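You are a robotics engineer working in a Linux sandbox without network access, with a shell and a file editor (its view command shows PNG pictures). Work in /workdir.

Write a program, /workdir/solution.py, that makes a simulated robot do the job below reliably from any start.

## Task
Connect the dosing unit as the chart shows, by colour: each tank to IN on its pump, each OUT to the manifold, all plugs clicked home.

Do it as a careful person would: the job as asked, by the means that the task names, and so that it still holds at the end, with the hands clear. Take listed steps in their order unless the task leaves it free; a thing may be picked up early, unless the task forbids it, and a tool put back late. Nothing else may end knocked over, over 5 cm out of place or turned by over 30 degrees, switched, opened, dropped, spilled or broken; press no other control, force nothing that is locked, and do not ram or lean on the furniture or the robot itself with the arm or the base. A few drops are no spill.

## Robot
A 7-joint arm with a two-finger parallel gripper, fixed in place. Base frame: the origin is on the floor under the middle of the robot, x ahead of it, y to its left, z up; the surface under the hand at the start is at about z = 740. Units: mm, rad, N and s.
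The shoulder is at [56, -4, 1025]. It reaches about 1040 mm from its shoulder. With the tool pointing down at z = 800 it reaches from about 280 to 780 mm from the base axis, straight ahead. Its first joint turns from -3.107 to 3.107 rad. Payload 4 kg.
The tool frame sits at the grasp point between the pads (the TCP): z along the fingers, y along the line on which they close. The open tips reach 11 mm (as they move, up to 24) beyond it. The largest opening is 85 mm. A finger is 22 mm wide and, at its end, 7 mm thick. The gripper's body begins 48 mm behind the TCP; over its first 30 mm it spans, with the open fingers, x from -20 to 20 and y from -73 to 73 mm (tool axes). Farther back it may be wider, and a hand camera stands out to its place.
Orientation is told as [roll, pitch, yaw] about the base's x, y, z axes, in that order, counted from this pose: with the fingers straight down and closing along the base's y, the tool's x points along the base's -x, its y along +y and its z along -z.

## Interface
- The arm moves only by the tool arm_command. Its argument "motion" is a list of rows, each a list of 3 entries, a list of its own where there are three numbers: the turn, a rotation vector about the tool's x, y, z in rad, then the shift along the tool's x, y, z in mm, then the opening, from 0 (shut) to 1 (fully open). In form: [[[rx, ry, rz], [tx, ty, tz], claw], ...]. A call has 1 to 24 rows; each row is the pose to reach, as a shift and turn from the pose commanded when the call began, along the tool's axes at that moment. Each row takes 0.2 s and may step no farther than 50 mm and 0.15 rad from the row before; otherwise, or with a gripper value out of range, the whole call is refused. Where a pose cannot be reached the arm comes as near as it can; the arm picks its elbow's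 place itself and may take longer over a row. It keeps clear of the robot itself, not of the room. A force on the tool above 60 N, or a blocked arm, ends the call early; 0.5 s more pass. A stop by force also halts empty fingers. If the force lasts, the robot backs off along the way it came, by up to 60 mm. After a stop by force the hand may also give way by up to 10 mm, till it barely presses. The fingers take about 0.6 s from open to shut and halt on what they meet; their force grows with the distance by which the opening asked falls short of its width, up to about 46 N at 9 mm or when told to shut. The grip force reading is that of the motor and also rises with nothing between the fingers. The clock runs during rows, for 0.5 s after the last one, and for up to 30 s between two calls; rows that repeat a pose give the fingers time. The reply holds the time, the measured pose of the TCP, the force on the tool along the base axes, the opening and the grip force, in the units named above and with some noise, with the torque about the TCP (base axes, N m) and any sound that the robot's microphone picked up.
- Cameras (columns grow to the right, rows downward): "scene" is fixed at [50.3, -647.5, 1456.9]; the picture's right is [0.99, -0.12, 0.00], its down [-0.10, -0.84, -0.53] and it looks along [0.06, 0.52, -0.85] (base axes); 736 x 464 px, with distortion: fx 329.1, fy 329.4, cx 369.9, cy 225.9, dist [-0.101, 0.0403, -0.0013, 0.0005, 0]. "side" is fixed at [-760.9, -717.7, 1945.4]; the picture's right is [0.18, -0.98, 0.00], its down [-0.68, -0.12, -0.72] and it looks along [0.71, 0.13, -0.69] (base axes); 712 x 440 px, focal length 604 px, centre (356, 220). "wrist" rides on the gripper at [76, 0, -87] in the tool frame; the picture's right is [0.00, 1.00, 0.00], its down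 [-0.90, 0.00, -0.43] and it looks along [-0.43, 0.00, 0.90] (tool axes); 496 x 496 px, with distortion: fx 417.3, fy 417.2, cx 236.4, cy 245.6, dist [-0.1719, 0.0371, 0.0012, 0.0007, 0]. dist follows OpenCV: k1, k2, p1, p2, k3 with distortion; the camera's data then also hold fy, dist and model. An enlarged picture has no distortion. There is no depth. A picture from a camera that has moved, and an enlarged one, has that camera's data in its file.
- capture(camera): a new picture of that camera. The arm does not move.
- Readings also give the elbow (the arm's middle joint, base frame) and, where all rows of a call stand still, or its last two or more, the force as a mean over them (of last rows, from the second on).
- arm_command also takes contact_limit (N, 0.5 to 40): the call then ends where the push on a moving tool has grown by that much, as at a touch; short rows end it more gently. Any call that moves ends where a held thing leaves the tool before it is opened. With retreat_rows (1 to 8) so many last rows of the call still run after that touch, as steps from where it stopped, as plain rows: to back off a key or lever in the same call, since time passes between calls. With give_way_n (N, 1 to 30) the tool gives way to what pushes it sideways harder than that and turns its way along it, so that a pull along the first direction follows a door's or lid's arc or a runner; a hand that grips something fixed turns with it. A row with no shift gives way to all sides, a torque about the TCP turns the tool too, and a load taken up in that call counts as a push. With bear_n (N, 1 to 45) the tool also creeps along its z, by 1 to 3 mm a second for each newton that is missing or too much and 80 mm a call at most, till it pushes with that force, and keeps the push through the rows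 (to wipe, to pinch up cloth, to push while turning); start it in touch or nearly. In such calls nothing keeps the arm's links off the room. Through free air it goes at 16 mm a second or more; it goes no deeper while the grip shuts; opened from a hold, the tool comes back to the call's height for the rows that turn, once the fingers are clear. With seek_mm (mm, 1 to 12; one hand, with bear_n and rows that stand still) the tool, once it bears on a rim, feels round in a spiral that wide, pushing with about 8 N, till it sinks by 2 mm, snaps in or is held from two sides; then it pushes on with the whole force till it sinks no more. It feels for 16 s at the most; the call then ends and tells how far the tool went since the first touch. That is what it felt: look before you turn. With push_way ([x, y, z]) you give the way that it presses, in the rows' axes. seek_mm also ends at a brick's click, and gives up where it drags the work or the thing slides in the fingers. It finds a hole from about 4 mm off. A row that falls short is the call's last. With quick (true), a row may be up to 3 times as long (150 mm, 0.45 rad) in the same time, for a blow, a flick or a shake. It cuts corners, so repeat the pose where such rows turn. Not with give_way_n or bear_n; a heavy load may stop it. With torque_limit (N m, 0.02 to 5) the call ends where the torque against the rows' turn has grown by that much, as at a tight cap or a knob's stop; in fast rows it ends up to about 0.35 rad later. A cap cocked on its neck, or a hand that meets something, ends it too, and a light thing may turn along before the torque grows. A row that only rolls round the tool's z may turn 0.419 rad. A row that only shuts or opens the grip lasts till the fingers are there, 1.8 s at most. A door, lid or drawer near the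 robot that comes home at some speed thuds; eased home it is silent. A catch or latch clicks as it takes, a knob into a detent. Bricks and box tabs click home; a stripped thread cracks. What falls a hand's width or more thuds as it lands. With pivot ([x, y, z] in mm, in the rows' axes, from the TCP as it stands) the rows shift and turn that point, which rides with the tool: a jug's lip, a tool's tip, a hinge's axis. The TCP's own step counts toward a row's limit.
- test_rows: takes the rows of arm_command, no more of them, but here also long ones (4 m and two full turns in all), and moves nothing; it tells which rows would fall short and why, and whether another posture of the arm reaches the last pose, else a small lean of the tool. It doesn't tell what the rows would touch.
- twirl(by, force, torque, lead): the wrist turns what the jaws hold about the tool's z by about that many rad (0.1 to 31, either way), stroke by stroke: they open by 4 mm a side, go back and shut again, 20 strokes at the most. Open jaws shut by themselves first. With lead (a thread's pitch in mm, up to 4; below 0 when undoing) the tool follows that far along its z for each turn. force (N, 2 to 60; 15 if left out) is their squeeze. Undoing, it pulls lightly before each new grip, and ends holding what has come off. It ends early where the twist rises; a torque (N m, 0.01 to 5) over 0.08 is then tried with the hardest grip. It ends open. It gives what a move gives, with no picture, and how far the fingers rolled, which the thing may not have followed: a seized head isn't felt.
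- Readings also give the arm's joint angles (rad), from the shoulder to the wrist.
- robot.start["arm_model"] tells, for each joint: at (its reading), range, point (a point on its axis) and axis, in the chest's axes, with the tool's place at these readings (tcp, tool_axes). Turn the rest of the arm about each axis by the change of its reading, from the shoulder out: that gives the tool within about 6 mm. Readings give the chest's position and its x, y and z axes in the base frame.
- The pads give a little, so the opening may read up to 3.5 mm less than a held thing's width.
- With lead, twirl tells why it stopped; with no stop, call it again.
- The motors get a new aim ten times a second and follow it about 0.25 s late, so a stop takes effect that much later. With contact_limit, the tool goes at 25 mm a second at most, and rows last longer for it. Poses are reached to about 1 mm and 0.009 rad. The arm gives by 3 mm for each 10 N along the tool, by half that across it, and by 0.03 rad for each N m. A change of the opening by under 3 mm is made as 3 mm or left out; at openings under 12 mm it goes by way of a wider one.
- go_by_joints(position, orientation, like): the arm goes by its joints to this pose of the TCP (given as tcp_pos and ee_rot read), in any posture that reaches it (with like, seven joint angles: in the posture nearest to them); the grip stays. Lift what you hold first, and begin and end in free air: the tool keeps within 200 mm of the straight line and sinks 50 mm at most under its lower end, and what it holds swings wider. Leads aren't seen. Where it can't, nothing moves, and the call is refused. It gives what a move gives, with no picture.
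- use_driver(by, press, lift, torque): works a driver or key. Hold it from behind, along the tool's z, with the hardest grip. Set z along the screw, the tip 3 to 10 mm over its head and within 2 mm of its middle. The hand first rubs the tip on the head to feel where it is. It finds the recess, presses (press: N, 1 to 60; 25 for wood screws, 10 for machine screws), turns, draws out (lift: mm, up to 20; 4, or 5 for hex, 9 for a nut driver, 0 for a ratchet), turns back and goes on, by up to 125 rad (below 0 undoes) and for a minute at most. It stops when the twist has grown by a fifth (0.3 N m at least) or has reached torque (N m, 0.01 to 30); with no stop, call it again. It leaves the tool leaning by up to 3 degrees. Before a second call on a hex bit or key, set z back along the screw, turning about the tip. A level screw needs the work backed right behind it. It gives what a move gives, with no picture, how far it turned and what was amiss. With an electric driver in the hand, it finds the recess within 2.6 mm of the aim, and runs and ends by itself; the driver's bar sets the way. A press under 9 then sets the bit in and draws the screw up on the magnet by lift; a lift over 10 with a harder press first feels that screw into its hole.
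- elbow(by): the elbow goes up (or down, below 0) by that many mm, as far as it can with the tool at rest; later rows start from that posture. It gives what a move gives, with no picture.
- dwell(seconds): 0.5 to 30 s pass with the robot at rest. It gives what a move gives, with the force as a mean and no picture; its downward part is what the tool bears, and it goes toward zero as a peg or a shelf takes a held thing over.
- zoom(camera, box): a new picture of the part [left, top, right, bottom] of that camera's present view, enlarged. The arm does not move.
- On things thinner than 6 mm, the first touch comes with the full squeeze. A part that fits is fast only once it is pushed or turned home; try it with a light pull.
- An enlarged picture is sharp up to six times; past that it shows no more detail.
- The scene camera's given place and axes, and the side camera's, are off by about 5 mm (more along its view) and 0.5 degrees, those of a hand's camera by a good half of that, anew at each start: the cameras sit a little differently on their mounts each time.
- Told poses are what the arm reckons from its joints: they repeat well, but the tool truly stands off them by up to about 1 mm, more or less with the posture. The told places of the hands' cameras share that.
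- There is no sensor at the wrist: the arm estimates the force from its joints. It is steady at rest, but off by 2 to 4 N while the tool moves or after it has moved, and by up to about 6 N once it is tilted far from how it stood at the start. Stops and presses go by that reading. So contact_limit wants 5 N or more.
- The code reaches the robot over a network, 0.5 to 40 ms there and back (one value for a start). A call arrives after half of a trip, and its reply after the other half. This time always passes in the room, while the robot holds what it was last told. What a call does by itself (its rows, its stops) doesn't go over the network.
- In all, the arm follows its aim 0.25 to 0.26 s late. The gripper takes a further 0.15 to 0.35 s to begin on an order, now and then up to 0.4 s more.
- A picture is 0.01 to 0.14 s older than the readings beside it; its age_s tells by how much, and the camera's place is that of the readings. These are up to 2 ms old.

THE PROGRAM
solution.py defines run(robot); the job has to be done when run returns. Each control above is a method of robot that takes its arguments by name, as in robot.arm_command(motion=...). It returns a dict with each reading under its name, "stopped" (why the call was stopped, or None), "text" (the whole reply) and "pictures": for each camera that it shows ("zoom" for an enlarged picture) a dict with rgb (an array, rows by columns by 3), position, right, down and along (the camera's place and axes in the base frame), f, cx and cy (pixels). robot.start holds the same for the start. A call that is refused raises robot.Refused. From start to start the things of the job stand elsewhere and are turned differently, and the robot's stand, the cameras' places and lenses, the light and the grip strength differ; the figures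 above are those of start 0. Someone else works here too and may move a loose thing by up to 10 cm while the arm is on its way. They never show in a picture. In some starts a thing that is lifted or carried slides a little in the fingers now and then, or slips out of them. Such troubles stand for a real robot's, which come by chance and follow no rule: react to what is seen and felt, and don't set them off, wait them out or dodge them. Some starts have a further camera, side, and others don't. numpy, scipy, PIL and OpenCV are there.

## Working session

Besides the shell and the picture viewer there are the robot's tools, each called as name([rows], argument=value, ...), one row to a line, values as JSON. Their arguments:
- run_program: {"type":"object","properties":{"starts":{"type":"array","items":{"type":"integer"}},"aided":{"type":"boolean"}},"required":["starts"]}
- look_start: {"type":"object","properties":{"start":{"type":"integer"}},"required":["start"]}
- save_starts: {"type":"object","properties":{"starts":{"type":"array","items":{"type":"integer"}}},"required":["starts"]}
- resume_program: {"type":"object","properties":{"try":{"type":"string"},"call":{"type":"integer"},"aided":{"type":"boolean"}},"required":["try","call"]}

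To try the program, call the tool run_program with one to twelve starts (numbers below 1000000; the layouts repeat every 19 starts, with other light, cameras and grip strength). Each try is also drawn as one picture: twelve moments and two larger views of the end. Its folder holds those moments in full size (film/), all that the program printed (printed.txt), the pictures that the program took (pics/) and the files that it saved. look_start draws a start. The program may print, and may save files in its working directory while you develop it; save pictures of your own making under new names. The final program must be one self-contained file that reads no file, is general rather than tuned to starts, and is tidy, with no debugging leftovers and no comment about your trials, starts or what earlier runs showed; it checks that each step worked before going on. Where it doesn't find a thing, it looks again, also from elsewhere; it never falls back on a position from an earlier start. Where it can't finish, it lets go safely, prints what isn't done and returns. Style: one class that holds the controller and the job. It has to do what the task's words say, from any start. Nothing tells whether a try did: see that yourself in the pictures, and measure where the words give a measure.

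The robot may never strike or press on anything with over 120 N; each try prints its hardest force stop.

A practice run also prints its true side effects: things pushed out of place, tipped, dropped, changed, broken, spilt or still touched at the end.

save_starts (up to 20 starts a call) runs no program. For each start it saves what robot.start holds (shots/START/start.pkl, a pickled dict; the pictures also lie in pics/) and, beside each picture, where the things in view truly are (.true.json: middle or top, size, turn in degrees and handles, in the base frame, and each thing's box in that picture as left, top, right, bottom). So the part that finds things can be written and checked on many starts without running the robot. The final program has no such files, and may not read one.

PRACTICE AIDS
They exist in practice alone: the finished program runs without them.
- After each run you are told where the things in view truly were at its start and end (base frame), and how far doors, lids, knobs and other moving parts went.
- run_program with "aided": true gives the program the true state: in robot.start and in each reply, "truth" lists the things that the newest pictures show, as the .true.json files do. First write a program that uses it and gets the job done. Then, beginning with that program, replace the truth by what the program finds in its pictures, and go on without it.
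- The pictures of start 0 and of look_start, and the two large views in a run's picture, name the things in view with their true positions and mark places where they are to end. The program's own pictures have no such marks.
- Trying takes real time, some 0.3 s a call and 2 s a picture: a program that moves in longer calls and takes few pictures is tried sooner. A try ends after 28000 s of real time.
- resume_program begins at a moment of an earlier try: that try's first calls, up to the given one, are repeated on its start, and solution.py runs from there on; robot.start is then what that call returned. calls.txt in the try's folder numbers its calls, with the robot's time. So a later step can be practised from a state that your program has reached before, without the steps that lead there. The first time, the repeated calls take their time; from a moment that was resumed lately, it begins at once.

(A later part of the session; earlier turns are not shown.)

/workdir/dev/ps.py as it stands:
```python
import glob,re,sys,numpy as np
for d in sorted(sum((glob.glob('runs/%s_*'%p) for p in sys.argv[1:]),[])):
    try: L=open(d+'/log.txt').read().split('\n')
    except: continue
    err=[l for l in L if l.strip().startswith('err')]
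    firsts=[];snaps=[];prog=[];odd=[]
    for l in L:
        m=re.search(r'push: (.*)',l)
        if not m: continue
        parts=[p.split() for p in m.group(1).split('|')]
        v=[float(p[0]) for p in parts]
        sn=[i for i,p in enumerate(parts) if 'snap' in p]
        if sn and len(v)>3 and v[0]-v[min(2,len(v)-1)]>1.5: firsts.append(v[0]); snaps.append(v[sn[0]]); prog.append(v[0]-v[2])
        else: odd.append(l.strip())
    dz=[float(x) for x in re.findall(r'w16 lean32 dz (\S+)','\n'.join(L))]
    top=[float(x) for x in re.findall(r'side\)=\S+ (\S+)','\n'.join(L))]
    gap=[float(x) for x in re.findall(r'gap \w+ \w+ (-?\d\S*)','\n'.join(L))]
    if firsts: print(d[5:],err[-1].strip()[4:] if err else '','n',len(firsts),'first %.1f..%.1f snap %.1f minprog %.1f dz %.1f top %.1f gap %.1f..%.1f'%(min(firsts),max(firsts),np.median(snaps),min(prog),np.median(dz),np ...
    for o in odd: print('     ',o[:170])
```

run_program(starts=[110,111,112,114,115,116,117,118,120,122,127,128])

```text
start 110: the program ran to its end; ended at 1710 s after 859 calls; force stops 0; side effects: none; picture: runs/036_start110/film.png
truly, at the start (base frame, mm): blue hose middle [409.0, 308.0, 744.0]; blue hose plug middle [508.0, 393.0, 748.0], turned -70.0 degrees; blue hose plug middle [539.0, 308.0, 748.0], turned -69.0 degrees; yellow hose middle [395.0, 164.0, 748.0]; yellow hose plug middle [506.0, 201.0, 748.0], turned 122.0 degrees; yellow hose plug middle [508.0, 161.0, 750.0], turned 74.0 degrees; green hose middle [375.0, 113.0, 744.0]; green hose plug middle [504.0, 138.0, 748.0], turned -98.0 degrees; green hose plug middle [488.0, 50.0, 748.0], turned -99.0 degrees; yellow hose middle [379.0, -108.0, 745.0]; yellow hose plug middle [479.0, -40.0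, 748.0], turned -67.0 degrees; yellow hose plug middle [514.0, -123.0, 748.0], turned -67.0 degrees; green hose middle [294.0, -102.0, 744.0]; green hose plug middle [423.0, -87.0, 748.0], turned -104.0 degrees; green hose plug middle [402.0, -175.0, 748.0], turned -104.0 degrees; blue hose middle [421.0, -271.0, 744.0]
truly, at the end (base frame, mm): blue hose middle [498.0, 162.0, 772.0]; blue hose plug middle [598.0, 305.0, 785.0], turned -88.0 degrees; blue hose plug middle [598.0, 24.0, 785.0], turned -91.0 degrees; yellow hose middle [498.0, -68.0, 768.0]; yellow hose plug middle [597.0, -209.0, 785.0], turned 88.0 degrees; yellow hose plug middle [598.0, 70.0, 785.0], turned 91.0 degrees; green hose middle [500.0, 73.0, 764.0]; green hose plug middle [598.0, 215.0, 785.0], turned -89.0 degrees; green hose plug middle [598.0, -70.0, 785.0], turned -91.0 degrees; yellow hose middle [497.0, 261.0, 771.0]; yellow hose plug middle [598.0, 395.0, 785.0], turned -90.0 degrees; yellow hose plug middle [598.0, 118.0, 785.0], turned -90.0 degrees; green hose middle [484.0, -217.0, 767.0]; green hose plug middle [598.0, -117.0, 785.0], turned -90.0 degrees; green hose plug middle [597.0, -320.0, 785.0], turned -90.0 degrees; blue hose middle [490.0, -143.0, 767.0]
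END t1710 cpu 123 filled 12 home 12

start 111: the program ran to its end; ended at 1550 s after 842 calls; force stops 0; side effects: none; picture: runs/036_start111/film.png
truly, at the start (base frame, mm): blue hose middle [-21.0, 518.0, 744.0]; blue hose plug middle [-34.0, 647.0, 748.0], turned -14.0 degrees; blue hose plug middle [53.0, 625.0, 748.0], turned -14.0 degrees; yellow hose middle [75.0, 385.0, 743.0]; yellow hose plug middle [143.0, 507.0, 748.0], turned -48.0 degrees; yellow hose plug middle [212.0, 389.0, 748.0], turned -68.0 degrees; green hose middle [157.0, 440.0, 744.0]; green hose plug middle [235.0, 542.0, 748.0], turned -58.0 degrees; green hose plug middle [285.0, 470.0, 748.0], turned -57.0 degrees; yellow hose middle [285.0, 305.0, 746.0]; yellow hose plug middle [322.0, 432.0, 748.0], turned -34.0 degrees; yellow hose plug middle [374.0, 387.0, 748.0], turned -25.0 degrees; green hose middle [390.0, 315.0, 744.0]; green hose plug middle [485.0, 404.0, 748.0], turned -67.0 degrees; green hose plug middle [520.0, 321.0, 748.0], turned -67.0 degrees; blue hose middle [538.0, 138.0, 744.0]
truly, at the end (base frame, mm): blue hose middle [201.0, 574.0, 770.0]; blue hose plug middle [172.0, 744.0, 785.0], turned -44.0 degrees; blue hose plug middle [371.0, 546.0, 785.0], turned -46.0 degrees; yellow hose middle [366.0, 410.0, 766.0]; yellow hose plug middle [338.0, 578.0, 785.0], turned -44.0 degrees; yellow hose plug middle [536.0, 381.0, 785.0], turned -46.0 degrees; green hose middle [267.0, 510.0, 763.0]; green hose plug middle [235.0, 680.0, 785.0], turned -43.0 degrees; green hose plug middle [437.0, 479.0, 785.0], turned -47.0 degrees; yellow hose middle [135.0, 639.0, 770.0]; yellow hose plug middle [108.0, 808.0, 785.0], turned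 -45.0 degrees; yellow hose plug middle [304.0, 612.0, 785.0], turned -46.0 degrees; green hose middle [461.0, 294.0, 765.0]; green hose plug middle [471.0, 446.0, 785.0], turned -45.0 degrees; green hose plug middle [613.0, 302.0, 785.0], turned -45.0 degrees; blue hose middle [412.0, 351.0, 765.0]
END t1550 cpu 148 filled 12 home 12

start 112: the program ran to its end; ended at 2073 s after 981 calls; force stops 0; side effects: none; picture: runs/036_start112/film.png
truly, at the start (base frame, mm): blue hose middle [267.0, 284.0, 744.0]; blue hose plug middle [388.0, 331.0, 748.0], turned -89.0 degrees; blue hose plug middle [389.0, 241.0, 748.0], turned -89.0 degrees; yellow hose middle [374.0, 180.0, 744.0]; yellow hose plug middle [504.0, 192.0, 748.0], turned -107.0 degrees; yellow hose plug middle [479.0, 106.0, 748.0], turned -107.0 degrees; green hose middle [374.0, -5.0, 744.0]; green hose plug middle [476.0, 50.0, 748.0], turned -68.0 degrees; green hose plug middle [509.0, -34.0, 748.0], turned -68.0 degrees; yellow hose middle [296.0, -78.0, 744.0]; yellow hose plug middle [426.0, -74.0, 748.0], turned -108.0 degrees; yellow hose plug middle [397.0, -159.0, 748.0], turned -108.0 degrees; green hose middle [359.0, -237.0, 744.0]; green hose plug middle [483.0, -199.0, 748.0], turned -93.0 degrees; green hose plug middle [478.0, -289.0, 748.0], turned -93.0 degrees; blue hose middle [384.0, -415.0, 744.0]
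truly, at the end (base frame, mm): blue hose middle [441.0, -193.0, 766.0]; blue hose plug middle [548.0, -73.0, 785.0], turned -89.0 degrees; blue hose plug middle [548.0, -315.0, 785.0], turned -90.0 degrees; yellow hose middle [446.0, 205.0, 771.0]; yellow hose plug middle [546.0, 345.0, 785.0], turned -90.0 degrees; yellow hose plug middle [548.0, 68.0, 785.0], turned -91.0 degrees; green hose middle [452.0, 31.0, 763.0]; green hose plug middle [548.0, 165.0, 785.0], turned -89.0 degrees; green hose plug middle [547.0, -120.0, 785.0], turned -92.0 degrees; yellow hose middle [448.0, -119.0, 766.0]; yellow hose plug middle [548.0, 20.0, 785.0], turned -89.0 degrees; yellow hose plug middle [548.0, -259.0, 785.0], turned -91.0 degrees; green hose middle [435.0, -268.0, 766.0]; green hose plug middle [548.0, -167.0, 785.0], turned -90.0 degrees; green hose plug middle [547.0, -370.0, 785.0], turned -90.0 degrees; blue hose middle [448.0, 114.0, 769.0]
END t2073 cpu 149 filled 12 home 12

start 114: the program ran to its end; ended at 1765 s after 872 calls; force stops 0; side effects: none; picture: runs/036_start114/film.png
truly, at the start (base frame, mm): blue hose middle [409.0, -88.0, 744.0]; blue hose plug middle [485.0, -193.0, 748.0], turned -164.0 degrees; blue hose plug middle [398.0, -218.0, 748.0], turned -165.0 degrees; yellow hose middle [388.0, -186.0, 747.0]; yellow hose plug middle [470.0, -296.0, 748.0], turned -165.0 degrees; yellow hose plug middle [347.0, -316.0, 748.0], turned -176.0 degrees; green hose middle [365.0, -335.0, 744.0]; green hose plug middle [491.0, -368.0, 748.0], turned -125.0 degrees; green hose plug middle [439.0, -442.0, 748.0], turned -125.0 degrees; yellow hose middle [164.0, -452.0, 746.0]; yellow hose plug middle [291.0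, -470.0, 748.0], turned -117.0 degrees; yellow hose plug middle [260.0, -532.0, 748.0], turned -110.0 degrees; green hose middle [89.0, -507.0, 748.0]; green hose plug middle [185.0, -588.0, 748.0], turned -148.0 degrees; green hose plug middle [147.0, -613.0, 748.0], turned -131.0 degrees; blue hose middle [67.0, -572.0, 744.0]
truly, at the end (base frame, mm): blue hose middle [433.0, -343.0, 769.0]; blue hose plug middle [603.0, -314.0, 785.0], turned -134.0 degrees; blue hose plug middle [404.0, -512.0, 785.0], turned -136.0 degrees; yellow hose middle [498.0, -276.0, 769.0]; yellow hose plug middle [667.0, -250.0, 785.0], turned -135.0 degrees; yellow hose plug middle [470.0, -445.0, 785.0], turned -136.0 degrees; green hose middle [370.0, -409.0, 763.0]; green hose plug middle [539.0, -377.0, 785.0], turned -134.0 degrees; green hose plug middle [338.0, -578.0, 785.0], turned -136.0 degrees; yellow hose middle [268.0, -508.0, 766.0]; yellow hose plug middle [437.0, -479.0, 785.0], turned -133.0 degrees; yellow hose plug middle [239.0, -677.0, 785.0], turned -136.0 degrees; green hose middle [152.0, -603.0, 766.0]; green hose plug middle [304.0, -612.0, 785.0], turned -134.0 degrees; green hose plug middle [160.0, -754.0, 785.0], turned -135.0 degrees; blue hose middle [210.0, -554.0, 766.0]
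END t1765 cpu 133 filled 12 home 12

start 115: the program ran to its end; ended at 1869 s after 931 calls; force stops 0; side effects: none; picture: runs/036_start115/film.png
truly, at the start (base frame, mm): blue hose middle [252.0, 224.0, 744.0]; blue hose plug middle [361.0, 294.0, 748.0], turned -78.0 degrees; blue hose plug middle [380.0, 207.0, 748.0], turned -77.0 degrees; yellow hose middle [340.0, 40.0, 744.0]; yellow hose plug middle [463.0, 70.0, 748.0], turned -97.0 degrees; yellow hose plug middle [458.0, -19.0, 748.0], turned -98.0 degrees; green hose middle [319.0, -72.0, 744.0]; green hose plug middle [457.0, -83.0, 748.0], turned -114.0 degrees; green hose plug middle [382.0, -195.0, 748.0], turned -133.0 degrees; yellow hose middle [360.0, -162.0, 747.0]; yellow hose plug middle [489.0, -128.0, 748.0], turned -95.0 degrees; yellow hose plug middle [473.0, -225.0, 749.0], turned -97.0 degrees; green hose middle [343.0, -251.0, 745.0]; green hose plug middle [463.0, -280.0, 748.0], turned -124.0 degrees; green hose plug middle [438.0, -340.0, 748.0], turned -115.0 degrees; blue hose middle [366.0, -521.0, 744.0]
truly, at the end (base frame, mm): blue hose middle [447.0, 64.0, 768.0]; blue hose plug middle [547.0, 204.0, 785.0], turned -88.0 degrees; blue hose plug middle [547.0, -76.0, 785.0], turned -92.0 degrees; yellow hose middle [447.0, 156.0, 769.0]; yellow hose plug middle [548.0, 295.0, 785.0], turned -89.0 degrees; yellow hose plug middle [548.0, 18.0, 785.0], turned -91.0 degrees; green hose middle [451.0, -28.0, 763.0]; green hose plug middle [548.0, 115.0, 785.0], turned -89.0 degrees; green hose plug middle [548.0, -170.0, 785.0], turned -91.0 degrees; yellow hose middle [449.0, -169.0, 766.0]; yellow hose plug middle [548.0, -30.0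, 785.0], turned -89.0 degrees; yellow hose plug middle [548.0, -309.0, 785.0], turned -91.0 degrees; green hose middle [435.0, -318.0, 765.0]; green hose plug middle [548.0, -218.0, 785.0], turned -89.0 degrees; green hose plug middle [548.0, -420.0, 785.0], turned -90.0 degrees; blue hose middle [441.0, -243.0, 766.0]
END t1869 cpu 162 filled 12 home 12

start 116: the program ran to its end; ended at 1695 s after 870 calls; force stops 0; side effects: none; picture: runs/036_start116/film.png
truly, at the start (base frame, mm): blue hose middle [16.0, 446.0, 743.0]; blue hose plug middle [96.0, 549.0, 748.0], turned -58.0 degrees; blue hose plug middle [143.0, 472.0, 748.0], turned -58.0 degrees; yellow hose middle [200.0, 354.0, 744.0]; yellow hose plug middle [254.0, 472.0, 748.0], turned -45.0 degrees; yellow hose plug middle [318.0, 408.0, 748.0], turned -45.0 degrees; green hose middle [199.0, 442.0, 746.0]; green hose plug middle [273.0, 553.0, 748.0], turned -58.0 degrees; green hose plug middle [321.0, 476.0, 748.0], turned -58.0 degrees; yellow hose middle [331.0, 317.0, 744.0]; yellow hose plug middle [435.0, 395.0, 748.0], turned -74.0 degrees; yellow hose plug middle [461.0, 308.0, 748.0], turned -74.0 degrees; green hose middle [432.0, 204.0, 746.0]; green hose plug middle [528.0, 301.0, 748.0], turned -63.0 degrees; green hose plug middle [565.0, 192.0, 749.0], turned -75.0 degrees; blue hose middle [525.0, 161.0, 744.0]
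truly, at the end (base frame, mm): blue hose middle [272.0, 504.0, 769.0]; blue hose plug middle [243.0, 674.0, 785.0], turned -44.0 degrees; blue hose plug middle [441.0, 475.0, 785.0], turned -46.0 degrees; yellow hose middle [205.0, 568.0, 770.0]; yellow hose plug middle [179.0, 737.0, 785.0], turned -45.0 degrees; yellow hose plug middle [375.0, 542.0, 785.0], turned -46.0 degrees; green hose middle [340.0, 438.0, 764.0]; green hose plug middle [306.0, 610.0, 785.0], turned -43.0 degrees; green hose plug middle [508.0, 409.0, 785.0], turned -46.0 degrees; yellow hose middle [436.0, 339.0, 766.0]; yellow hose plug middle [409.0, 508.0, 785.0], turned -44.0 degrees; yellow hose plug middle [606.0, 310.0, 785.0], turned -47.0 degrees; green hose middle [532.0, 223.0, 765.0]; green hose plug middle [541.0, 375.0, 785.0], turned -44.0 degrees; green hose plug middle [684.0, 232.0, 785.0], turned -45.0 degrees; blue hose middle [484.0, 281.0, 766.0]
END t1695 cpu 190 filled 12 home 12

start 117: the program ran to its end; ended at 1659 s after 849 calls; force stops 0; side effects: none; picture: runs/036_start117/film.png
truly, at the start (base frame, mm): blue hose middle [282.0, 283.0, 743.0]; blue hose plug middle [399.0, 340.0, 748.0], turned -84.0 degrees; blue hose plug middle [408.0, 251.0, 748.0], turned -84.0 degrees; yellow hose middle [388.0, 166.0, 744.0]; yellow hose plug middle [508.0, 216.0, 748.0], turned -88.0 degrees; yellow hose plug middle [512.0, 126.0, 748.0], turned -88.0 degrees; green hose middle [361.0, 125.0, 746.0]; green hose plug middle [484.0, 162.0, 748.0], turned -93.0 degrees; green hose plug middle [482.0, 79.0, 748.0], turned -91.0 degrees; yellow hose middle [419.0, 29.0, 744.0]; yellow hose plug middle [556.0, 27.0, 748.0], turned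 -122.0 degrees; yellow hose plug middle [509.0, -50.0, 748.0], turned -122.0 degrees; green hose middle [376.0, -187.0, 744.0]; green hose plug middle [475.0, -103.0, 748.0], turned -70.0 degrees; green hose plug middle [506.0, -187.0, 748.0], turned -70.0 degrees; blue hose middle [390.0, -312.0, 744.0]
truly, at the end (base frame, mm): blue hose middle [498.0, 214.0, 769.0]; blue hose plug middle [598.0, 355.0, 785.0], turned -89.0 degrees; blue hose plug middle [598.0, 74.0, 785.0], turned -91.0 degrees; yellow hose middle [497.0, 307.0, 770.0]; yellow hose plug middle [598.0, 445.0, 785.0], turned -90.0 degrees; yellow hose plug middle [598.0, 168.0, 785.0], turned -90.0 degrees; green hose middle [485.0, -169.0, 764.0]; green hose plug middle [597.0, -68.0, 785.0], turned -89.0 degrees; green hose plug middle [598.0, -270.0, 785.0], turned -90.0 degrees; yellow hose middle [500.0, -25.0, 765.0]; yellow hose plug middle [598.0, 120.0, 785.0], turned -89.0 degrees; yellow hose plug middle [598.0, -159.0, 785.0], turned -92.0 degrees; green hose middle [501.0, 123.0, 763.0]; green hose plug middle [598.0, 265.0, 785.0], turned -89.0 degrees; green hose plug middle [598.0, -20.0, 785.0], turned -91.0 degrees; blue hose middle [491.0, -94.0, 765.0]
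END t1659 cpu 132 filled 12 home 12

start 118: the program ran to its end; ended at 1807 s after 895 calls; force stops 0; side effects: none; picture: runs/036_start118/film.png
truly, at the start (base frame, mm): blue hose middle [93.0, 304.0, 739.0]; blue hose plug middle [141.0, 426.0, 748.0], turned -40.0 degrees; blue hose plug middle [197.0, 372.0, 749.0], turned -36.0 degrees; yellow hose middle [184.0, 380.0, 744.0]; yellow hose plug middle [253.0, 490.0, 748.0], turned -52.0 degrees; yellow hose plug middle [309.0, 419.0, 748.0], turned -53.0 degrees; green hose middle [283.0, 317.0, 744.0]; green hose plug middle [377.0, 393.0, 748.0], turned -73.0 degrees; green hose plug middle [412.0, 337.0, 748.0], turned -64.0 degrees; yellow hose middle [424.0, 146.0, 744.0]; yellow hose plug middle [444.0, 274.0, 748.0], turned -29.0 degrees; yellow hose plug middle [523.0, 230.0, 748.0], turned -29.0 degrees; green hose middle [543.0, 48.0, 744.0]; green hose plug middle [553.0, 178.0, 748.0], turned -24.0 degrees; green hose plug middle [635.0, 140.0, 748.0], turned -24.0 degrees; blue hose middle [634.0, -36.0, 744.0]
truly, at the end (base frame, mm): blue hose middle [343.0, 432.0, 769.0]; blue hose plug middle [313.0, 602.0, 785.0], turned -43.0 degrees; blue hose plug middle [512.0, 404.0, 785.0], turned -46.0 degrees; yellow hose middle [276.0, 497.0, 770.0]; yellow hose plug middle [250.0, 667.0, 785.0], turned -45.0 degrees; yellow hose plug middle [445.0, 471.0, 785.0], turned -46.0 degrees; green hose middle [409.0, 370.0, 763.0]; green hose plug middle [377.0, 539.0, 785.0], turned -44.0 degrees; green hose plug middle [578.0, 338.0, 785.0], turned -46.0 degrees; yellow hose middle [507.0, 269.0, 766.0]; yellow hose plug middle [479.0, 437.0, 785.0], turned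 -44.0 degrees; yellow hose plug middle [677.0, 239.0, 785.0], turned -47.0 degrees; green hose middle [603.0, 153.0, 765.0]; green hose plug middle [612.0, 304.0, 785.0], turned -44.0 degrees; green hose plug middle [755.0, 161.0, 785.0], turned -45.0 degrees; blue hose middle [554.0, 210.0, 766.0]
END t1807 cpu 165 filled 12 home 12

start 120: the program ran to its end; ended at 1910 s after 943 calls; force stops 0; side effects: none; picture: runs/036_start120/film.png
truly, at the start (base frame, mm): blue hose middle [120.0, 406.0, 745.0]; blue hose plug middle [171.0, 524.0, 748.0], turned -43.0 degrees; blue hose plug middle [229.0, 473.0, 749.0], turned -38.0 degrees; yellow hose middle [207.0, 477.0, 744.0]; yellow hose plug middle [240.0, 602.0, 748.0], turned -35.0 degrees; yellow hose plug middle [314.0, 551.0, 748.0], turned -35.0 degrees; green hose middle [338.0, 202.0, 746.0]; green hose plug middle [373.0, 324.0, 748.0], turned -33.0 degrees; green hose plug middle [421.0, 294.0, 748.0], turned -23.0 degrees; yellow hose middle [397.0, 224.0, 744.0]; yellow hose plug middle [452.0, 348.0, 748.0], turned -44.0 degrees; yellow hose plug middle [521.0, 266.0, 748.0], turned -48.0 degrees; green hose middle [493.0, 100.0, 744.0]; green hose plug middle [546.0, 219.0, 748.0], turned -44.0 degrees; green hose plug middle [610.0, 156.0, 748.0], turned -44.0 degrees; blue hose middle [532.0, -64.0, 743.0]
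truly, at the end (base frame, mm): blue hose middle [519.0, 246.0, 766.0]; blue hose plug middle [510.0, 406.0, 785.0], turned -44.0 degrees; blue hose plug middle [681.0, 236.0, 785.0], turned -45.0 degrees; yellow hose middle [241.0, 533.0, 770.0]; yellow hose plug middle [214.0, 702.0, 785.0], turned -45.0 degrees; yellow hose plug middle [410.0, 506.0, 785.0], turned -46.0 degrees; green hose middle [374.0, 405.0, 764.0]; green hose plug middle [342.0, 575.0, 785.0], turned -44.0 degrees; green hose plug middle [543.0, 373.0, 785.0], turned -46.0 degrees; yellow hose middle [472.0, 303.0, 766.0]; yellow hose plug middle [444.0, 472.0, 785.0], turned -43.0 degrees; yellow hose plug middle [642.0, 274.0, 785.0], turned -46.0 degrees; green hose middle [568.0, 188.0, 766.0]; green hose plug middle [577.0, 339.0, 785.0], turned -44.0 degrees; green hose plug middle [720.0, 197.0, 785.0], turned -45.0 degrees; blue hose middle [307.0, 468.0, 769.0]
END t1910 cpu 178 filled 12 home 12

start 122: the program ran to its end; ended at 1893 s after 926 calls; force stops 0; side effects: none; picture: runs/036_start122/film.png
truly, at the start (base frame, mm): blue hose middle [340.0, 344.0, 744.0]; blue hose plug middle [468.0, 322.0, 748.0], turned -120.0 degrees; blue hose plug middle [423.0, 244.0, 748.0], turned -120.0 degrees; yellow hose middle [385.0, 28.0, 744.0]; yellow hose plug middle [518.0, 55.0, 748.0], turned -97.0 degrees; yellow hose plug middle [493.0, -33.0, 748.0], turned -96.0 degrees; green hose middle [368.0, 62.0, 746.0]; green hose plug middle [492.0, 100.0, 748.0], turned -93.0 degrees; green hose plug middle [489.0, 13.0, 748.0], turned -93.0 degrees; yellow hose middle [313.0, -203.0, 745.0]; yellow hose plug middle [401.0, -109.0, 748.0],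 turned -63.0 degrees; yellow hose plug middle [438.0, -181.0, 749.0], turned -59.0 degrees; green hose middle [324.0, -245.0, 746.0]; green hose plug middle [458.0, -255.0, 748.0], turned -116.0 degrees; green hose plug middle [401.0, -358.0, 748.0], turned -126.0 degrees; blue hose middle [319.0, -519.0, 744.0]
truly, at the end (base frame, mm): blue hose middle [448.0, 64.0, 769.0]; blue hose plug middle [548.0, 205.0, 785.0], turned -89.0 degrees; blue hose plug middle [548.0, -76.0, 785.0], turned -91.0 degrees; yellow hose middle [446.0, 157.0, 769.0]; yellow hose plug middle [548.0, 295.0, 785.0], turned -90.0 degrees; yellow hose plug middle [547.0, 18.0, 785.0], turned -91.0 degrees; green hose middle [435.0, -318.0, 766.0]; green hose plug middle [548.0, -217.0, 785.0], turned -89.0 degrees; green hose plug middle [548.0, -420.0, 785.0], turned -90.0 degrees; yellow hose middle [449.0, -169.0, 766.0]; yellow hose plug middle [548.0, -30.0, 785.0], turned -89.0 degrees; yellow hose plug middle [548.0, -309.0, 785.0], turned -91.0 degrees; green hose middle [451.0, -27.0, 763.0]; green hose plug middle [548.0, 115.0, 785.0], turned -89.0 degrees; green hose plug middle [548.0, -170.0, 785.0], turned -91.0 degrees; blue hose middle [440.0, -243.0, 766.0]
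END t1893 cpu 133 filled 12 home 12

start 127: the program ran to its end; ended at 2242 s after 1030 calls; force stops 0; side effects: none; picture: runs/036_start127/film.png
truly, at the start (base frame, mm): blue hose middle [421.0, 365.0, 744.0]; blue hose plug middle [551.0, 372.0, 748.0], turned -107.0 degrees; blue hose plug middle [525.0, 286.0, 748.0], turned -107.0 degrees; yellow hose middle [329.0, 104.0, 744.0]; yellow hose plug middle [416.0, 201.0, 748.0], turned -61.0 degrees; yellow hose plug middle [455.0, 125.0, 748.0], turned -60.0 degrees; green hose middle [340.0, -97.0, 744.0]; green hose plug middle [436.0, 4.0, 748.0], turned -62.0 degrees; green hose plug middle [473.0, -115.0, 748.0], turned -75.0 degrees; yellow hose middle [328.0, -18.0, 750.0]; yellow hose plug middle [465.0, -4.0, 759.0], turned -104.0 degrees; yellow hose plug middle [423.0, -108.0, 748.0], turned -110.0 degrees; green hose middle [323.0, -288.0, 744.0]; green hose plug middle [427.0, -212.0, 748.0], turned -73.0 degrees; green hose plug middle [448.0, -280.0, 748.0], turned -65.0 degrees; blue hose middle [318.0, -488.0, 745.0]
truly, at the end (base frame, mm): blue hose middle [498.0, 114.0, 769.0]; blue hose plug middle [598.0, 255.0, 785.0], turned -89.0 degrees; blue hose plug middle [598.0, -26.0, 785.0], turned -91.0 degrees; yellow hose middle [497.0, 207.0, 770.0]; yellow hose plug middle [598.0, 345.0, 785.0], turned -90.0 degrees; yellow hose plug middle [598.0, 68.0, 785.0], turned -91.0 degrees; green hose middle [485.0, -268.0, 766.0]; green hose plug middle [598.0, -167.0, 785.0], turned -89.0 degrees; green hose plug middle [598.0, -370.0, 785.0], turned -90.0 degrees; yellow hose middle [498.0, -119.0, 766.0]; yellow hose plug middle [598.0, 20.0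, 785.0], turned -89.0 degrees; yellow hose plug middle [598.0, -259.0, 785.0], turned -91.0 degrees; green hose middle [500.0, 23.0, 764.0]; green hose plug middle [598.0, 165.0, 785.0], turned -89.0 degrees; green hose plug middle [598.0, -120.0, 785.0], turned -91.0 degrees; blue hose middle [491.0, -195.0, 769.0]
END t2242 cpu 176 filled 12 home 12

start 128: the program ran to its end; ended at 1900 s after 925 calls; force stops 0; side effects: none; picture: runs/036_start128/film.png
truly, at the start (base frame, mm): blue hose middle [410.0, 430.0, 744.0]; blue hose plug middle [539.0, 448.0, 748.0], turned -102.0 degrees; blue hose plug middle [520.0, 360.0, 748.0], turned -102.0 degrees; yellow hose middle [304.0, 167.0, 744.0]; yellow hose plug middle [437.0, 164.0, 748.0], turned -109.0 degrees; yellow hose plug middle [400.0, 86.0, 748.0], turned -108.0 degrees; green hose middle [436.0, 71.0, 744.0]; green hose plug middle [548.0, 137.0, 748.0], turned -80.0 degrees; green hose plug middle [564.0, 48.0, 748.0], turned -79.0 degrees; yellow hose middle [390.0, 6.0, 746.0]; yellow hose plug middle [491.0, 80.0, 748.0], turned -75.0 degrees; yellow hose plug middle [521.0, 5.0, 748.0], turned -72.0 degrees; green hose middle [366.0, -225.0, 744.0]; green hose plug middle [482.0, -166.0, 748.0], turned -83.0 degrees; green hose plug middle [493.0, -255.0, 748.0], turned -83.0 degrees; blue hose middle [473.0, -441.0, 744.0]
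truly, at the end (base frame, mm): blue hose middle [490.0, -143.0, 766.0]; blue hose plug middle [598.0, -24.0, 785.0], turned -89.0 degrees; blue hose plug middle [597.0, -265.0, 785.0], turned -91.0 degrees; yellow hose middle [497.0, 257.0, 770.0]; yellow hose plug middle [598.0, 395.0, 785.0], turned -90.0 degrees; yellow hose plug middle [598.0, 118.0, 785.0], turned -91.0 degrees; green hose middle [500.0, 73.0, 763.0]; green hose plug middle [598.0, 215.0, 785.0], turned -89.0 degrees; green hose plug middle [598.0, -70.0, 785.0], turned -92.0 degrees; yellow hose middle [498.0, -69.0, 766.0]; yellow hose plug middle [598.0, 70.0, 785.0], turned -89.0 degrees; yellow hose plug middle [598.0, -209.0, 785.0], turned -92.0 degrees; green hose middle [485.0, -218.0, 766.0]; green hose plug middle [598.0, -118.0, 785.0], turned -90.0 degrees; green hose plug middle [598.0, -320.0, 785.0], turned -90.0 degrees; blue hose middle [498.0, 164.0, 769.0]
END t1900 cpu 167 filled 12 home 12
```

```bash
cd /workdir; mkdir -p dev/src_036; cp src/*.py dev/src_036/; for r in runs/036_*; do echo $r $(grep -c " berth " $r/log.txt) berths $(grep -c "poses 4" $r/log.txt) low $(grep -c " plug_spots " $r/log.txt) drags $(grep -c "Trying" $r/log.txt) tries $(grep -c "heard=" $r/log.txt) heard $(grep -c -E "press_home|reseat" $r/log.txt) presses $(grep -c REFUSED $r/log.txt) refused $(tail -1 $r/log.txt); done; grep -E "Trying|heard=|press_home|reseat|NONE" runs/036_*/log.txt | cut -c1-200; python3 dev/ps.py 036 | tail -20
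```

```text
runs/036_start110 5 berths 3 low 2 drags 0 tries 0 heard 0 presses 1 refused END t1710 cpu 123 filled 12 home 12
runs/036_start111 5 berths 1 low 1 drags 0 tries 0 heard 0 presses 3 refused END t1550 cpu 148 filled 12 home 12
runs/036_start112 8 berths 3 low 2 drags 0 tries 0 heard 0 presses 2 refused END t2073 cpu 149 filled 12 home 12
runs/036_start114 6 berths 1 low 1 drags 0 tries 0 heard 0 presses 2 refused END t1765 cpu 133 filled 12 home 12
runs/036_start115 8 berths 1 low 0 drags 1 tries 0 heard 0 presses 0 refused END t1869 cpu 162 filled 12 home 12
runs/036_start116 6 berths 0 low 0 drags 0 tries 0 heard 0 presses 3 refused END t1695 cpu 190 filled 12 home 12
runs/036_start117 6 berths 0 low 0 drags 0 tries 0 heard 0 presses 1 refused END t1659 cpu 132 filled 12 home 12
runs/036_start118 7 berths 1 low 0 drags 0 tries 0 heard 0 presses 3 refused END t1807 cpu 165 filled 12 home 12
runs/036_start120 8 berths 0 low 0 drags 0 tries 0 heard 0 presses 4 refused END t1910 cpu 178 filled 12 home 12
runs/036_start122 7 berths 3 low 2 drags 0 tries 0 heard 0 presses 1 refused END t1893 cpu 133 filled 12 home 12
runs/036_start127 10 berths 1 low 1 drags 0 tries 0 heard 0 presses 1 refused END t2242 cpu 176 filled 12 home 12
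runs/036_start128 7 berths 1 low 1 drags 0 tries 0 heard 0 presses 1 refused END t1900 cpu 167 filled 12 home 12
runs/036_start115/log.txt:Trying again: the fingers shut to 0.0 mm instead of 6 mm.
036_start110 [-0.4 -1.8 -1.9 -3.9  1.8 -0.7] bench 740.1 dist 610 facing 0 n 12 first 7.9..11.8 snap -1.9 minprog 4.3 dz -0.5 top 0.2 gap -0.4..1.5
036_start111 [ 2.8  0.7 -0.7  4.  -3.   0.6] bench 740.3 dist 660 facing 45 n 12 first 8.0..10.4 snap -0.7 minprog 4.8 dz -0.6 top 0.8 gap -0.5..1.3
036_start112 [ 3.   1.3  2.  -1.   1.4 -2.9] bench 741.1 dist 560 facing -0 n 12 first 7.8..10.0 snap -1.8 minprog 5.1 dz -0.7 top 0.6 gap -0.4..1.4
036_start114 [ 1.3 -4.3  0.3 -1.9 -1.3 -0.9] bench 741.1 dist 660 facing -45 n 12 first 8.7..10.1 snap -1.0 minprog 4.9 dz -0.8 top 1.8 gap -0.6..0.7
036_start115 [-1.6 -0.9 -5.5 -3.1 -1.9  3.3] bench 739.2 dist 560 facing 0 n 12 first 9.1..12.7 snap 0.3 minprog 4.2 dz 1.1 top -0.9 gap -0.5..1.8
036_start116 [ 2.5 -0.1 -2.3  0.9 -2.4  1.9] bench 740.5 dist 660 facing 45 n 12 first 9.0..10.8 snap -0.3 minprog 4.7 dz -0.2 top 0.8 gap -0.3..1.3
036_start117 [ 4.4  0.2 -3.8  3.  -3.1  0.8] bench 740.8 dist 609 facing 0 n 12 first 8.0..10.8 snap -1.8 minprog 4.4 dz -0.7 top 1.6 gap -0.7..1.2
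036_start118 [1.  0.  1.3 1.7 0.  1. ] bench 741.5 dist 659 facing 45 n 12 first 7.6..10.5 snap -1.9 minprog 5.0 dz -1.6 top 2.4 gap -1.4..0.5
036_start120 [ 2.   0.7 -1.1 -4.4 -3.6 -2.8] bench 741.8 dist 659 facing 45 n 12 first 7.7..9.8 snap -1.8 minprog 5.1 dz -1.8 top 2.1 gap -0.9..0.8
036_start122 [-0.4 -2.6 -3.  -0.2  3.7  3.3] bench 739.2 dist 560 facing -0 n 12 first 9.1..11.1 snap -0.1 minprog 5.0 dz 0.9 top -1.1 gap -0.4..2.9
036_start127 [ 0.3 -1.4  1.4 -0.6  1.8 -1.8] bench 740.9 dist 610 facing 0 n 12 first 9.0..10.5 snap -1.6 minprog 4.9 dz -0.6 top 0.7 gap -0.4..0.5
036_start128 [ 2.7  2.5 -2.9 -0.4  2.6  1.9] bench 742.4 dist 609 facing 0 n 12 first 6.8..9.6 snap -3.5 minprog 5.3 dz -2.5 top 2.7 gap -1.7..0.1
```

```bash
cd /workdir; sed -n 60,280p src/c_unit.py
```

```text
        place, axes = self.camera(picture)
        ray = axes @ np.append(flat, 1.0)
        return place + ray * (height - place[2]) / min(ray[2], -1e-3)

    def look_at(self, target, views):
        """Goes to the best view of a point that can be reached safely, and takes a picture.

        A view is (drawback, yaw, slope of the line of sight from straight down, its length, how
        far the point lies above the picture's middle as an angle).
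        """
        shape = self.hand_points(FULL_OPENING)
        gaze = np.arctan2(-self.camera_axes["along"][0], self.camera_axes["along"][2])
        options = []
        for drawback, yaw, slope, distance, high in views:
            axes = hand_axes(yaw, slope + high - gaze)
            place = target - distance * heading(yaw, slope - np.pi / 2) - axes @ self.mount
            joints, cost = self.postures(place, axes)
            cost = drawback + 0.5 * cost + 0.25 * np.abs(joints - self.joints()).sum(1)
            points = shape @ axes.T + place
            if (np.isfinite(cost).any() and points[:, 2].min() > self.bench + 80
                    and self.clearance(points) > 30):
                options.append((cost.min(), place, axes, joints[cost.argmin()]))
        trouble = Trouble("found no place to look from")
        for _, place, axes, joints in sorted(options, key=lambda option: option[0])[:3]:
            try:
                self.travel(place, axes, joints)
            except Trouble as failure:
                trouble = failure
                continue
            self.set_opening(FULL_OPENING)
            return self.look()
        raise trouble

    # ------------------------------------------------------------------ finding the sockets

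    def find_rings(self, picture):
        """Rough places of the coloured socket rings in a picture, as (colour, point)."""
        rings = []
        for colour, tint in enumerate(picture["tint"]):
            for level in (0.5, 0.35, 0.65, 0.2, 0.1):
                contours, nesting = cv2.findContours((tint > level).astype(np.uint8),
                                                     cv2.RETR_CCOMP, cv2.CHAIN_APPROX_NONE)
                for hole, links in zip(contours, nesting[0] if contours else ()):
                    rim = contours[links[3]]
                    if links[3] < 0 or len(hole) < 8 or len(rim) < 20:
                        continue
                    pixel, sizes, _ = cv2.fitEllipse(rim)
                    point = self.unproject(picture, pixel, self.bench + SOCKET_HEIGHT)
                    size = max(sizes) * ((point - picture["position"]) @ picture["along"]) / picture["f"]
                    if (0.12 < cv2.contourArea(hole) / cv2.contourArea(rim) < 0.7
                            and 17 < size < 33
                            and np.linalg.norm(hole.mean((0, 1)) - pixel) < 0.12 * max(sizes)
                            and not any(c == colour and np.linalg.norm(p - point) < 10
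                                        for c, p in rings)):
                        rings.append((colour, point))
        return rings

    @staticmethod
    def row_of(rings):
        """The longest straight row among the sighted rings: its rings, middle and direction."""
        points = np.array([point[:2] for _, point in rings]).reshape(-1, 2)
        best = np.zeros(len(points), bool)
        for i, start in enumerate(points):
            for end in points[:i]:
                if np.linalg.norm(end - start) > 40:
                    near = np.abs((points - start) @ (unit(end - start)[::-1] * [1, -1])) < 14
                    best = near if near.sum() > best.sum() else best
        if best.sum() < 3:
            return [], None, None
        middle = points[best].mean(0)
        direction = np.linalg.svd(points[best] - middle)[2][0]
        direction *= np.sign(direction @ [middle[1], -middle[0]])
        row = []
        for colour, point in sorted((ring for ring, near in zip(rings, best) if near),
                                    key=lambda ring: ring[1][:2] @ direction):
            if row and row[-1][0] == colour and np.linalg.norm(row[-1][1][-1] - point) < 20:
                row[-1][1].append(point)
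            else:
                row.append((colour, [point]))
        return [(colour, np.mean(seen, axis=0)) for colour, seen in row], middle, np.append(direction, 0.0)

    def find_sockets(self):
        """Looks around until the row of twelve sockets is seen, and names them. Gives the pictures."""
        self.sockets, self.bench, self.camera_error = [], BENCH_GUESS, np.zeros(6)
        rings, pictures = [], []
        place = self.pose()[0]
        focus = np.arctan2(place[1], place[0])
        for radius, slope, distance in ((600, 0.6, 430), (640, 0.75, 450), (540, 0.55, 400)):
            bearings = list(np.radians(np.arange(-120, 121, 24) + self.random.uniform(-12, 12)))
            while bearings:
                bearing = min(bearings, key=lambda b: abs(b - focus))
                bearings.remove(bearing)
                target = radius * heading(bearing) + (self.bench + SOCKET_HEIGHT) * UP
                try:
                    picture = self.look_at(target, [(abs(side), bearing + side, slope, distance, 0.05)
                                                    for side in (0, -0.3, 0.3)])
                except Trouble:
                    continue
                pictures.append(picture)
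                rings += self.find_rings(picture)
                row, middle, along = self.row_of(rings)
                row = [(colour, point) for colour, point in row
                       if any(self.ring_pixel(seen, colour, point, along) is not None for seen in pictures)]
                if all(sum(c == colour for c, _ in row) == len(ROLES) for colour in range(3)):
                    self.name_sockets(row, along[:2])
                    return pictures
                if row:
                    focus = np.arctan2(middle[1], middle[0])
                    if abs(bearing - focus) > 1.1:
                        break
        raise Trouble("the twelve sockets were not found")

    def name_sockets(self, row, direction):
        """Each colour's rings run tank, IN, OUT, manifold; the tanks stand farther apart."""
        gaps = [np.linalg.norm(row[a][1] - row[b][1]) for a, b in ((0, 2), (-1, -3))]
        roles = ROLES if gaps[0] > gaps[1] else ROLES[::-1]
        for colour in range(3):
            places = [point for c, point in row if c == colour]
            four = [Socket(colour, role, place) for role, place in zip(roles, places)]
            for i, socket in enumerate(four):
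                socket.partner = four[i ^ 1]
            self.sockets += four
        self.set_unit_frame(direction)

    def set_unit_frame(self, direction):
        places = np.array([socket.place for socket in self.sockets])
        middle = places.mean(0)
        along = np.linalg.svd(places[:, :2] - middle[:2])[2][0]
        along = np.append(along * np.sign(along @ direction), 0.0)
        self.unit_axes = np.column_stack([along, np.cross(along, UP), UP])
        self.origin = (middle + along * ((places - middle) @ along).min())[:2]
        self.bench = middle[2] - SOCKET_HEIGHT
        self.inward = -self.unit_axes[:, 1]
        self.facing = np.arctan2(self.inward[1], self.inward[0])
        self.middle = self.to_unit(places)[:, 0].max() / 2

    def ring_pixel(self, picture, colour, centre, along):
        """The exact pixel of the middle of a socket in a row along that way, or None where no whole
        ring is seen there."""
        angles = np.arange(32) * np.pi / 16
        spokes = np.outer(np.cos(angles), along) + np.outer(np.sin(angles), UP)
        inner, outer = RING_RADII

        def strength(centres, radius):
            return sample(picture["tint"][colour], self.project(picture, centres[..., None, :] + radius * spokes))

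        steps = np.arange(-9.0, 9.1, 1.0)
        grid = centre + (steps[:, None, None] * along + 1.5 * steps[:, None] * UP).reshape(-1, 3)
        match = (2 * strength(grid, (inner + outer) / 2) - strength(grid, inner - 2.5)
                 - strength(grid, outer + 2.5)).mean(1)
        centre = grid[match.argmax()]
        band = strength(centre, (inner + outer) / 2)
        if match.max() < 0.6 or band.min() < 0.5 * np.median(band):
            return None
        radii = np.arange(inner - 2.5, outer + 2.6, 0.25)
        for _ in range(3):
            profile = np.array([strength(centre, radius) for radius in radii])
            if profile.max(0).min() < 0.3:
                return None
            profile = np.clip(profile / profile.max(0) - 0.3, 0, 0.4)
            middle = radii @ profile / profile.sum(0)
            centre = centre + 2 * (middle @ spokes) / len(spokes)
        return self.project(picture, centre)

    def calibrate(self, pictures):
        """Views the sockets from several sides; solves their places and the camera's error."""
        length = 2 * self.middle
        stations = [(0.08, 0.7, 0.75), (0.3, 0.7, 1.0), (0.55, 0.7, 0.75),
                    (0.45, -0.7, 0.75), (0.7, -0.7, 1.0), (0.92, -0.7, 0.75)]
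        if self.to_unit(self.pose()[0])[0] > length / 2:
            stations.reverse()
        for share, side, slope in stations:
            views = [(2 * (1 - part) + abs(steep - slope) + distance / 200,
                      self.facing + part * side, steep, distance, high)
                     for part in (1, 0.6, 0.2) for steep in (0.6, 0.75, 1.0)
                     for distance in (210, 260) for high in (0.05, 0.3)]
            try:
                pictures.append(self.look_at(self.from_unit(share * length, 0, SOCKET_HEIGHT), views))
            except Trouble:
                continue
        self.adjust(pictures)

    def adjust(self, pictures):
        """Fits the sockets and the camera to the pictures. Two of them at least must bear out each socket."""
        for _ in range(3):
            seen = []
            for picture in pictures:
                pixels = {i: self.ring_pixel(picture, s.colour, s.place, self.unit_axes[:, 0])
                          for i, s in enumerate(self.sockets)}
                pixels = {i: pixel for i, pixel in pixels.items() if pixel is not None}
                if pixels:
                    seen.append((picture, list(pixels), np.array(list(pixels.values()))))
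            guess = np.array([socket.place for socket in self.sockets])
            spread = np.array([2.0, 2.0, 3.0, 0.005, 0.005, 0.005])

            def misfit(values):
                error, places = values[:6] * spread, guess + values[6:42].reshape(-1, 3)
                slips = values[42:].reshape(-1, 3)
                local = self.to_unit(places)
                trend = np.polyval(np.polyfit(local[:, 0], local[:, 1], 1), local[:, 0])
                return np.concatenate(
                    [values[:6], values[6:42] / 30, slips.ravel() / 0.4,
                     (local[:, 2] - local[:, 2].mean()) / 0.5, (local[:, 1] - trend) / 0.7]
                    + [(self.project(picture, places[which] + slip, error) - pixels).ravel() / 0.3
                       for (picture, which, pixels), slip in zip(seen, slips)])

            fit = least_squares(misfit, np.zeros(42 + 3 * len(seen)), max_nfev=20)
            fit = least_squares(misfit, fit.x, loss="soft_l1", f_scale=2.0, max_nfev=40)
            self.camera_error = fit.x[:6] * spread
            for socket, place in zip(self.sockets, guess + fit.x[6:42].reshape(-1, 3)):
                socket.place = place
            self.set_unit_frame(self.unit_axes[:2, 0])
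        agreeing = [i for picture, which, pixels in seen for i, pixel in zip(which, pixels)
                    if np.linalg.norm(self.project(picture, self.sockets[i].place) - pixel) < 3]
        if min(agreeing.count(i) for i in range(len(self.sockets))) < 2:
            raise Trouble("a socket was not seen from two sides")
```

```bash
cd /workdir; grep -B6 -A8 "Trying" runs/036_start115/log.txt | cut -c1-200; echo; grep -v -E "held|push|gap|2view|REFUSED|    to |grip\[" runs/036_start127/log.txt | cut -c1-190 | head -48; grep -h REFUSED runs/036_*/log.txt | cut -c1-110 | awk '{$1="";print}' | sed 's/from.*//' | sort | uniq -c
```

```text
    to b[702, 95, 8]/-24° s-0.30
    #80 grip[834, 271, 25] w6 lean0 dz 1.6 width 5.1
    shifted cost 0.1 poses 7 from [834. 271.] to [658. 295.]
    #110 survey 6p: b0/201 b88/182 y223/98 y314/104 g377/105* y422/73* g489/180* y520/89* g573/99* g634/125* b689/99 b780/141
#111 t262 berth b[89, 182, 8]/12°>0 s0.95 link blue IN
    to b[82, 75, 8]/24° s-0.93
Trying again: the fingers shut to 0.0 mm instead of 6 mm.
#122 t291 put_down 
    #138 survey 4p: b2/201 b89/182 y224/100 y314/104 g377/105* y422/74* g488/180* y520/90* g573/99* g634/125* b689/99 b780/142
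#139 t322 berth b[89, 183, 8]/12°>2 s0.97 link blue IN
    to b[82, 75, 8]/24° s-0.93
    #148 grip[122, 320, 25] w6 lean0 dz 1.7 width 5.1
    shifted cost 2.3 poses 4 from [122. 320.] to [ 92. 260.]
    #166 survey 3p: b-33/152 b56/123 y224/99 y314/104 g376/105* y422/74* g488/181* y520/90* g573/99* g634/125* b689/99 b780/142
#167 t374 berth g[635, 126, 8]/-25°>573 s0.87 link green OUT

#10 t9 calibrate 
    err [ 0.3 -1.4  1.4 -0.6  1.8 -1.8] bench 740.9 dist 610 facing 0
    #53 survey 6p: b-28/60 b57/87 y144/194 y221/156 g341/175* y349/144 y452/188 g460/138* g557/184 g626/163 b794/174 b869/169
#54 t98 berth b[794, 174, 8]/-2°>869 s0.97 link green OUT
    shifted cost 0.3 poses 7 from [833. 370.] to [764. 295.]
    #88 survey 4p: b-27/60 b58/87 y144/194 y221/156 g341/175* y349/143 y452/187 g461/138* g557/184 g626/163 b786/94 b916/156
#89 t208 berth b[916, 157, 8]/-35°>786 s0.86 link green OUT
    shifted cost 0.1 poses 7 from [763. 296.] to [764. 295.]
    #122 survey 4p: b-27/59 b58/86 y144/194 y221/155 g341/175* y348/144 y452/187 g460/138* g557/184 g626/163 b811/104 b898/146
#123 t309 berth g[558, 184, 8]/17°>626 s0.90 link blue OUT
    shifted cost 1.5 poses 7 from [679. 348.] to [596. 285.]
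    #157 survey 4p: b-27/59 b58/87 y145/194 y221/156 g341/175* y348/144 y452/187 g460/138* g679/105 g743/160 b811/104 b898/146
#158 t434 berth y[349, 144, 8]/-13°>452 s0.91 link yellow OUT
    shifted cost 1.3 poses 7 from [339. 353.] to [398. 234.]
    #193 survey 4p: b-27/60 b58/87 y144/194 y221/156 g342/175* g456/139* y526/74 y579/153 g679/105 g743/160 b811/104 b898/146
#194 t538 berth y[145, 195, 8]/28°>221 s0.94 link green IN
    shifted cost 2.0 poses 7 from [280. 347.] to [274. 265.]
    #231 survey 5p: b-27/60 b58/87 y186/85 y261/64 g342/175* g456/140* y526/74 y578/152 g679/105 g743/160 b811/104 b898/146
#232 t631 berth b[58, 87, 8]/-16°>-27 s0.88 link blue IN
    shifted cost 0.1 poses 7 from [-40. 264.] to [145. 295.]
    #270 survey 5p: b18/139 b100/103 y186/85 y261/64 g342/175* g456/140* y526/75 y579/153 g679/105 g743/160 b811/103 b898/146
#271 t758 berth y[187, 85, 8]/10°>261 s0.94 link yellow IN
    shifted cost 0.3 poses 7 from [273. 266.] to [-21. 295.]
    #309 survey 5p: y-133/134 y-69/98 b18/139 b100/103 g342/175* g456/139* y526/75 y579/153 g679/105 g743/160 b811/104 b898/146
#310 t866 berth g[679, 106, 8]/-46°>743 s0.80 link green IN
    shifted cost 0.5 poses 7 from [573. 280.] to [286. 274.]
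    #349 survey 5p: y-133/134 y-69/98 b18/139 b100/103 g182/96 g300/67 g342/175* g456/139* y525/75 y578/153 b811/104 b898/146
#350 t972 berth b[899, 146, 8]/-26°>811 s0.84 link blue OUT
    shifted cost 0.1 poses 7 from [768. 299.] to [648. 295.]
    #383 survey 4p: y-133/133 y-69/98 b18/140 b100/102 g183/96 g300/67 g342/175* g456/139* y526/74 y579/152 b674/96 b795/156
#384 t1062 berth g[342, 175, 8]/26°>456 s0.92 link green OUT
    shifted cost 0.7 poses 7 from [481. 336.] to [875. 307.]
    #421 survey 4p: y-133/133 y-69/98 b18/139 b100/103 g183/96 g300/66 y523/73 y571/136 b674/96 b796/156 g900/112 g975/138
    #424 inspect g[300, 66, 8]/8°>183 s0.97 crowd 0 crossed 0
#425 t1196 connect g[300, 66, 8]/8°>183 s0.97 green IN
    #467 survey 1p: b18/140 b100/103 g252/113S y522/74* y566/139?*
    #470 inspect g[253, 113, 8]/49°>S s0.95 crowd 0 crossed 0
#471 t1281 connect g[253, 113, 8]/49°>S s0.95 green tank
    #521 survey 5p: y-133/134 y-69/98 b18/139 b100/102 y523/73 y571/137 b674/96 b795/156 g900/112 g975/138
    #524 inspect y[524, 74, 8]/-54°>571 s0.96 crowd 0 crossed 0
#525 t1390 connect y[524, 74, 8]/-54°>571 s0.96 yellow OUT
    #565 survey 1p: y527/132S b674/95 b790/162?
    #568 inspect y[527, 133, 8]/-57°>S s0.94 crowd 0 crossed 0
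#569 t1470 connect y[527, 133, 8]/-57°>S s0.94 yellow manifold
    #619 survey 4p: y-133/133 y-69/98 b18/139 b100/102 b674/96 b795/156 g900/112 g975/138
    #622 inspect b[100, 102, 8]/28°>18 s0.98 crowd 0 crossed 0
#623 t1575 connect b[100, 102, 8]/28°>18 s0.98 blue IN
    #661 survey 1p: y-128/147? y-69/98 b201/111S
     22  REFUSED go_by_joints it found no way there; nothing moved 
```

```bash
cd /workdir; python3 dev/m.py 036_start127 3 0 560
```

```text
(no output)
```

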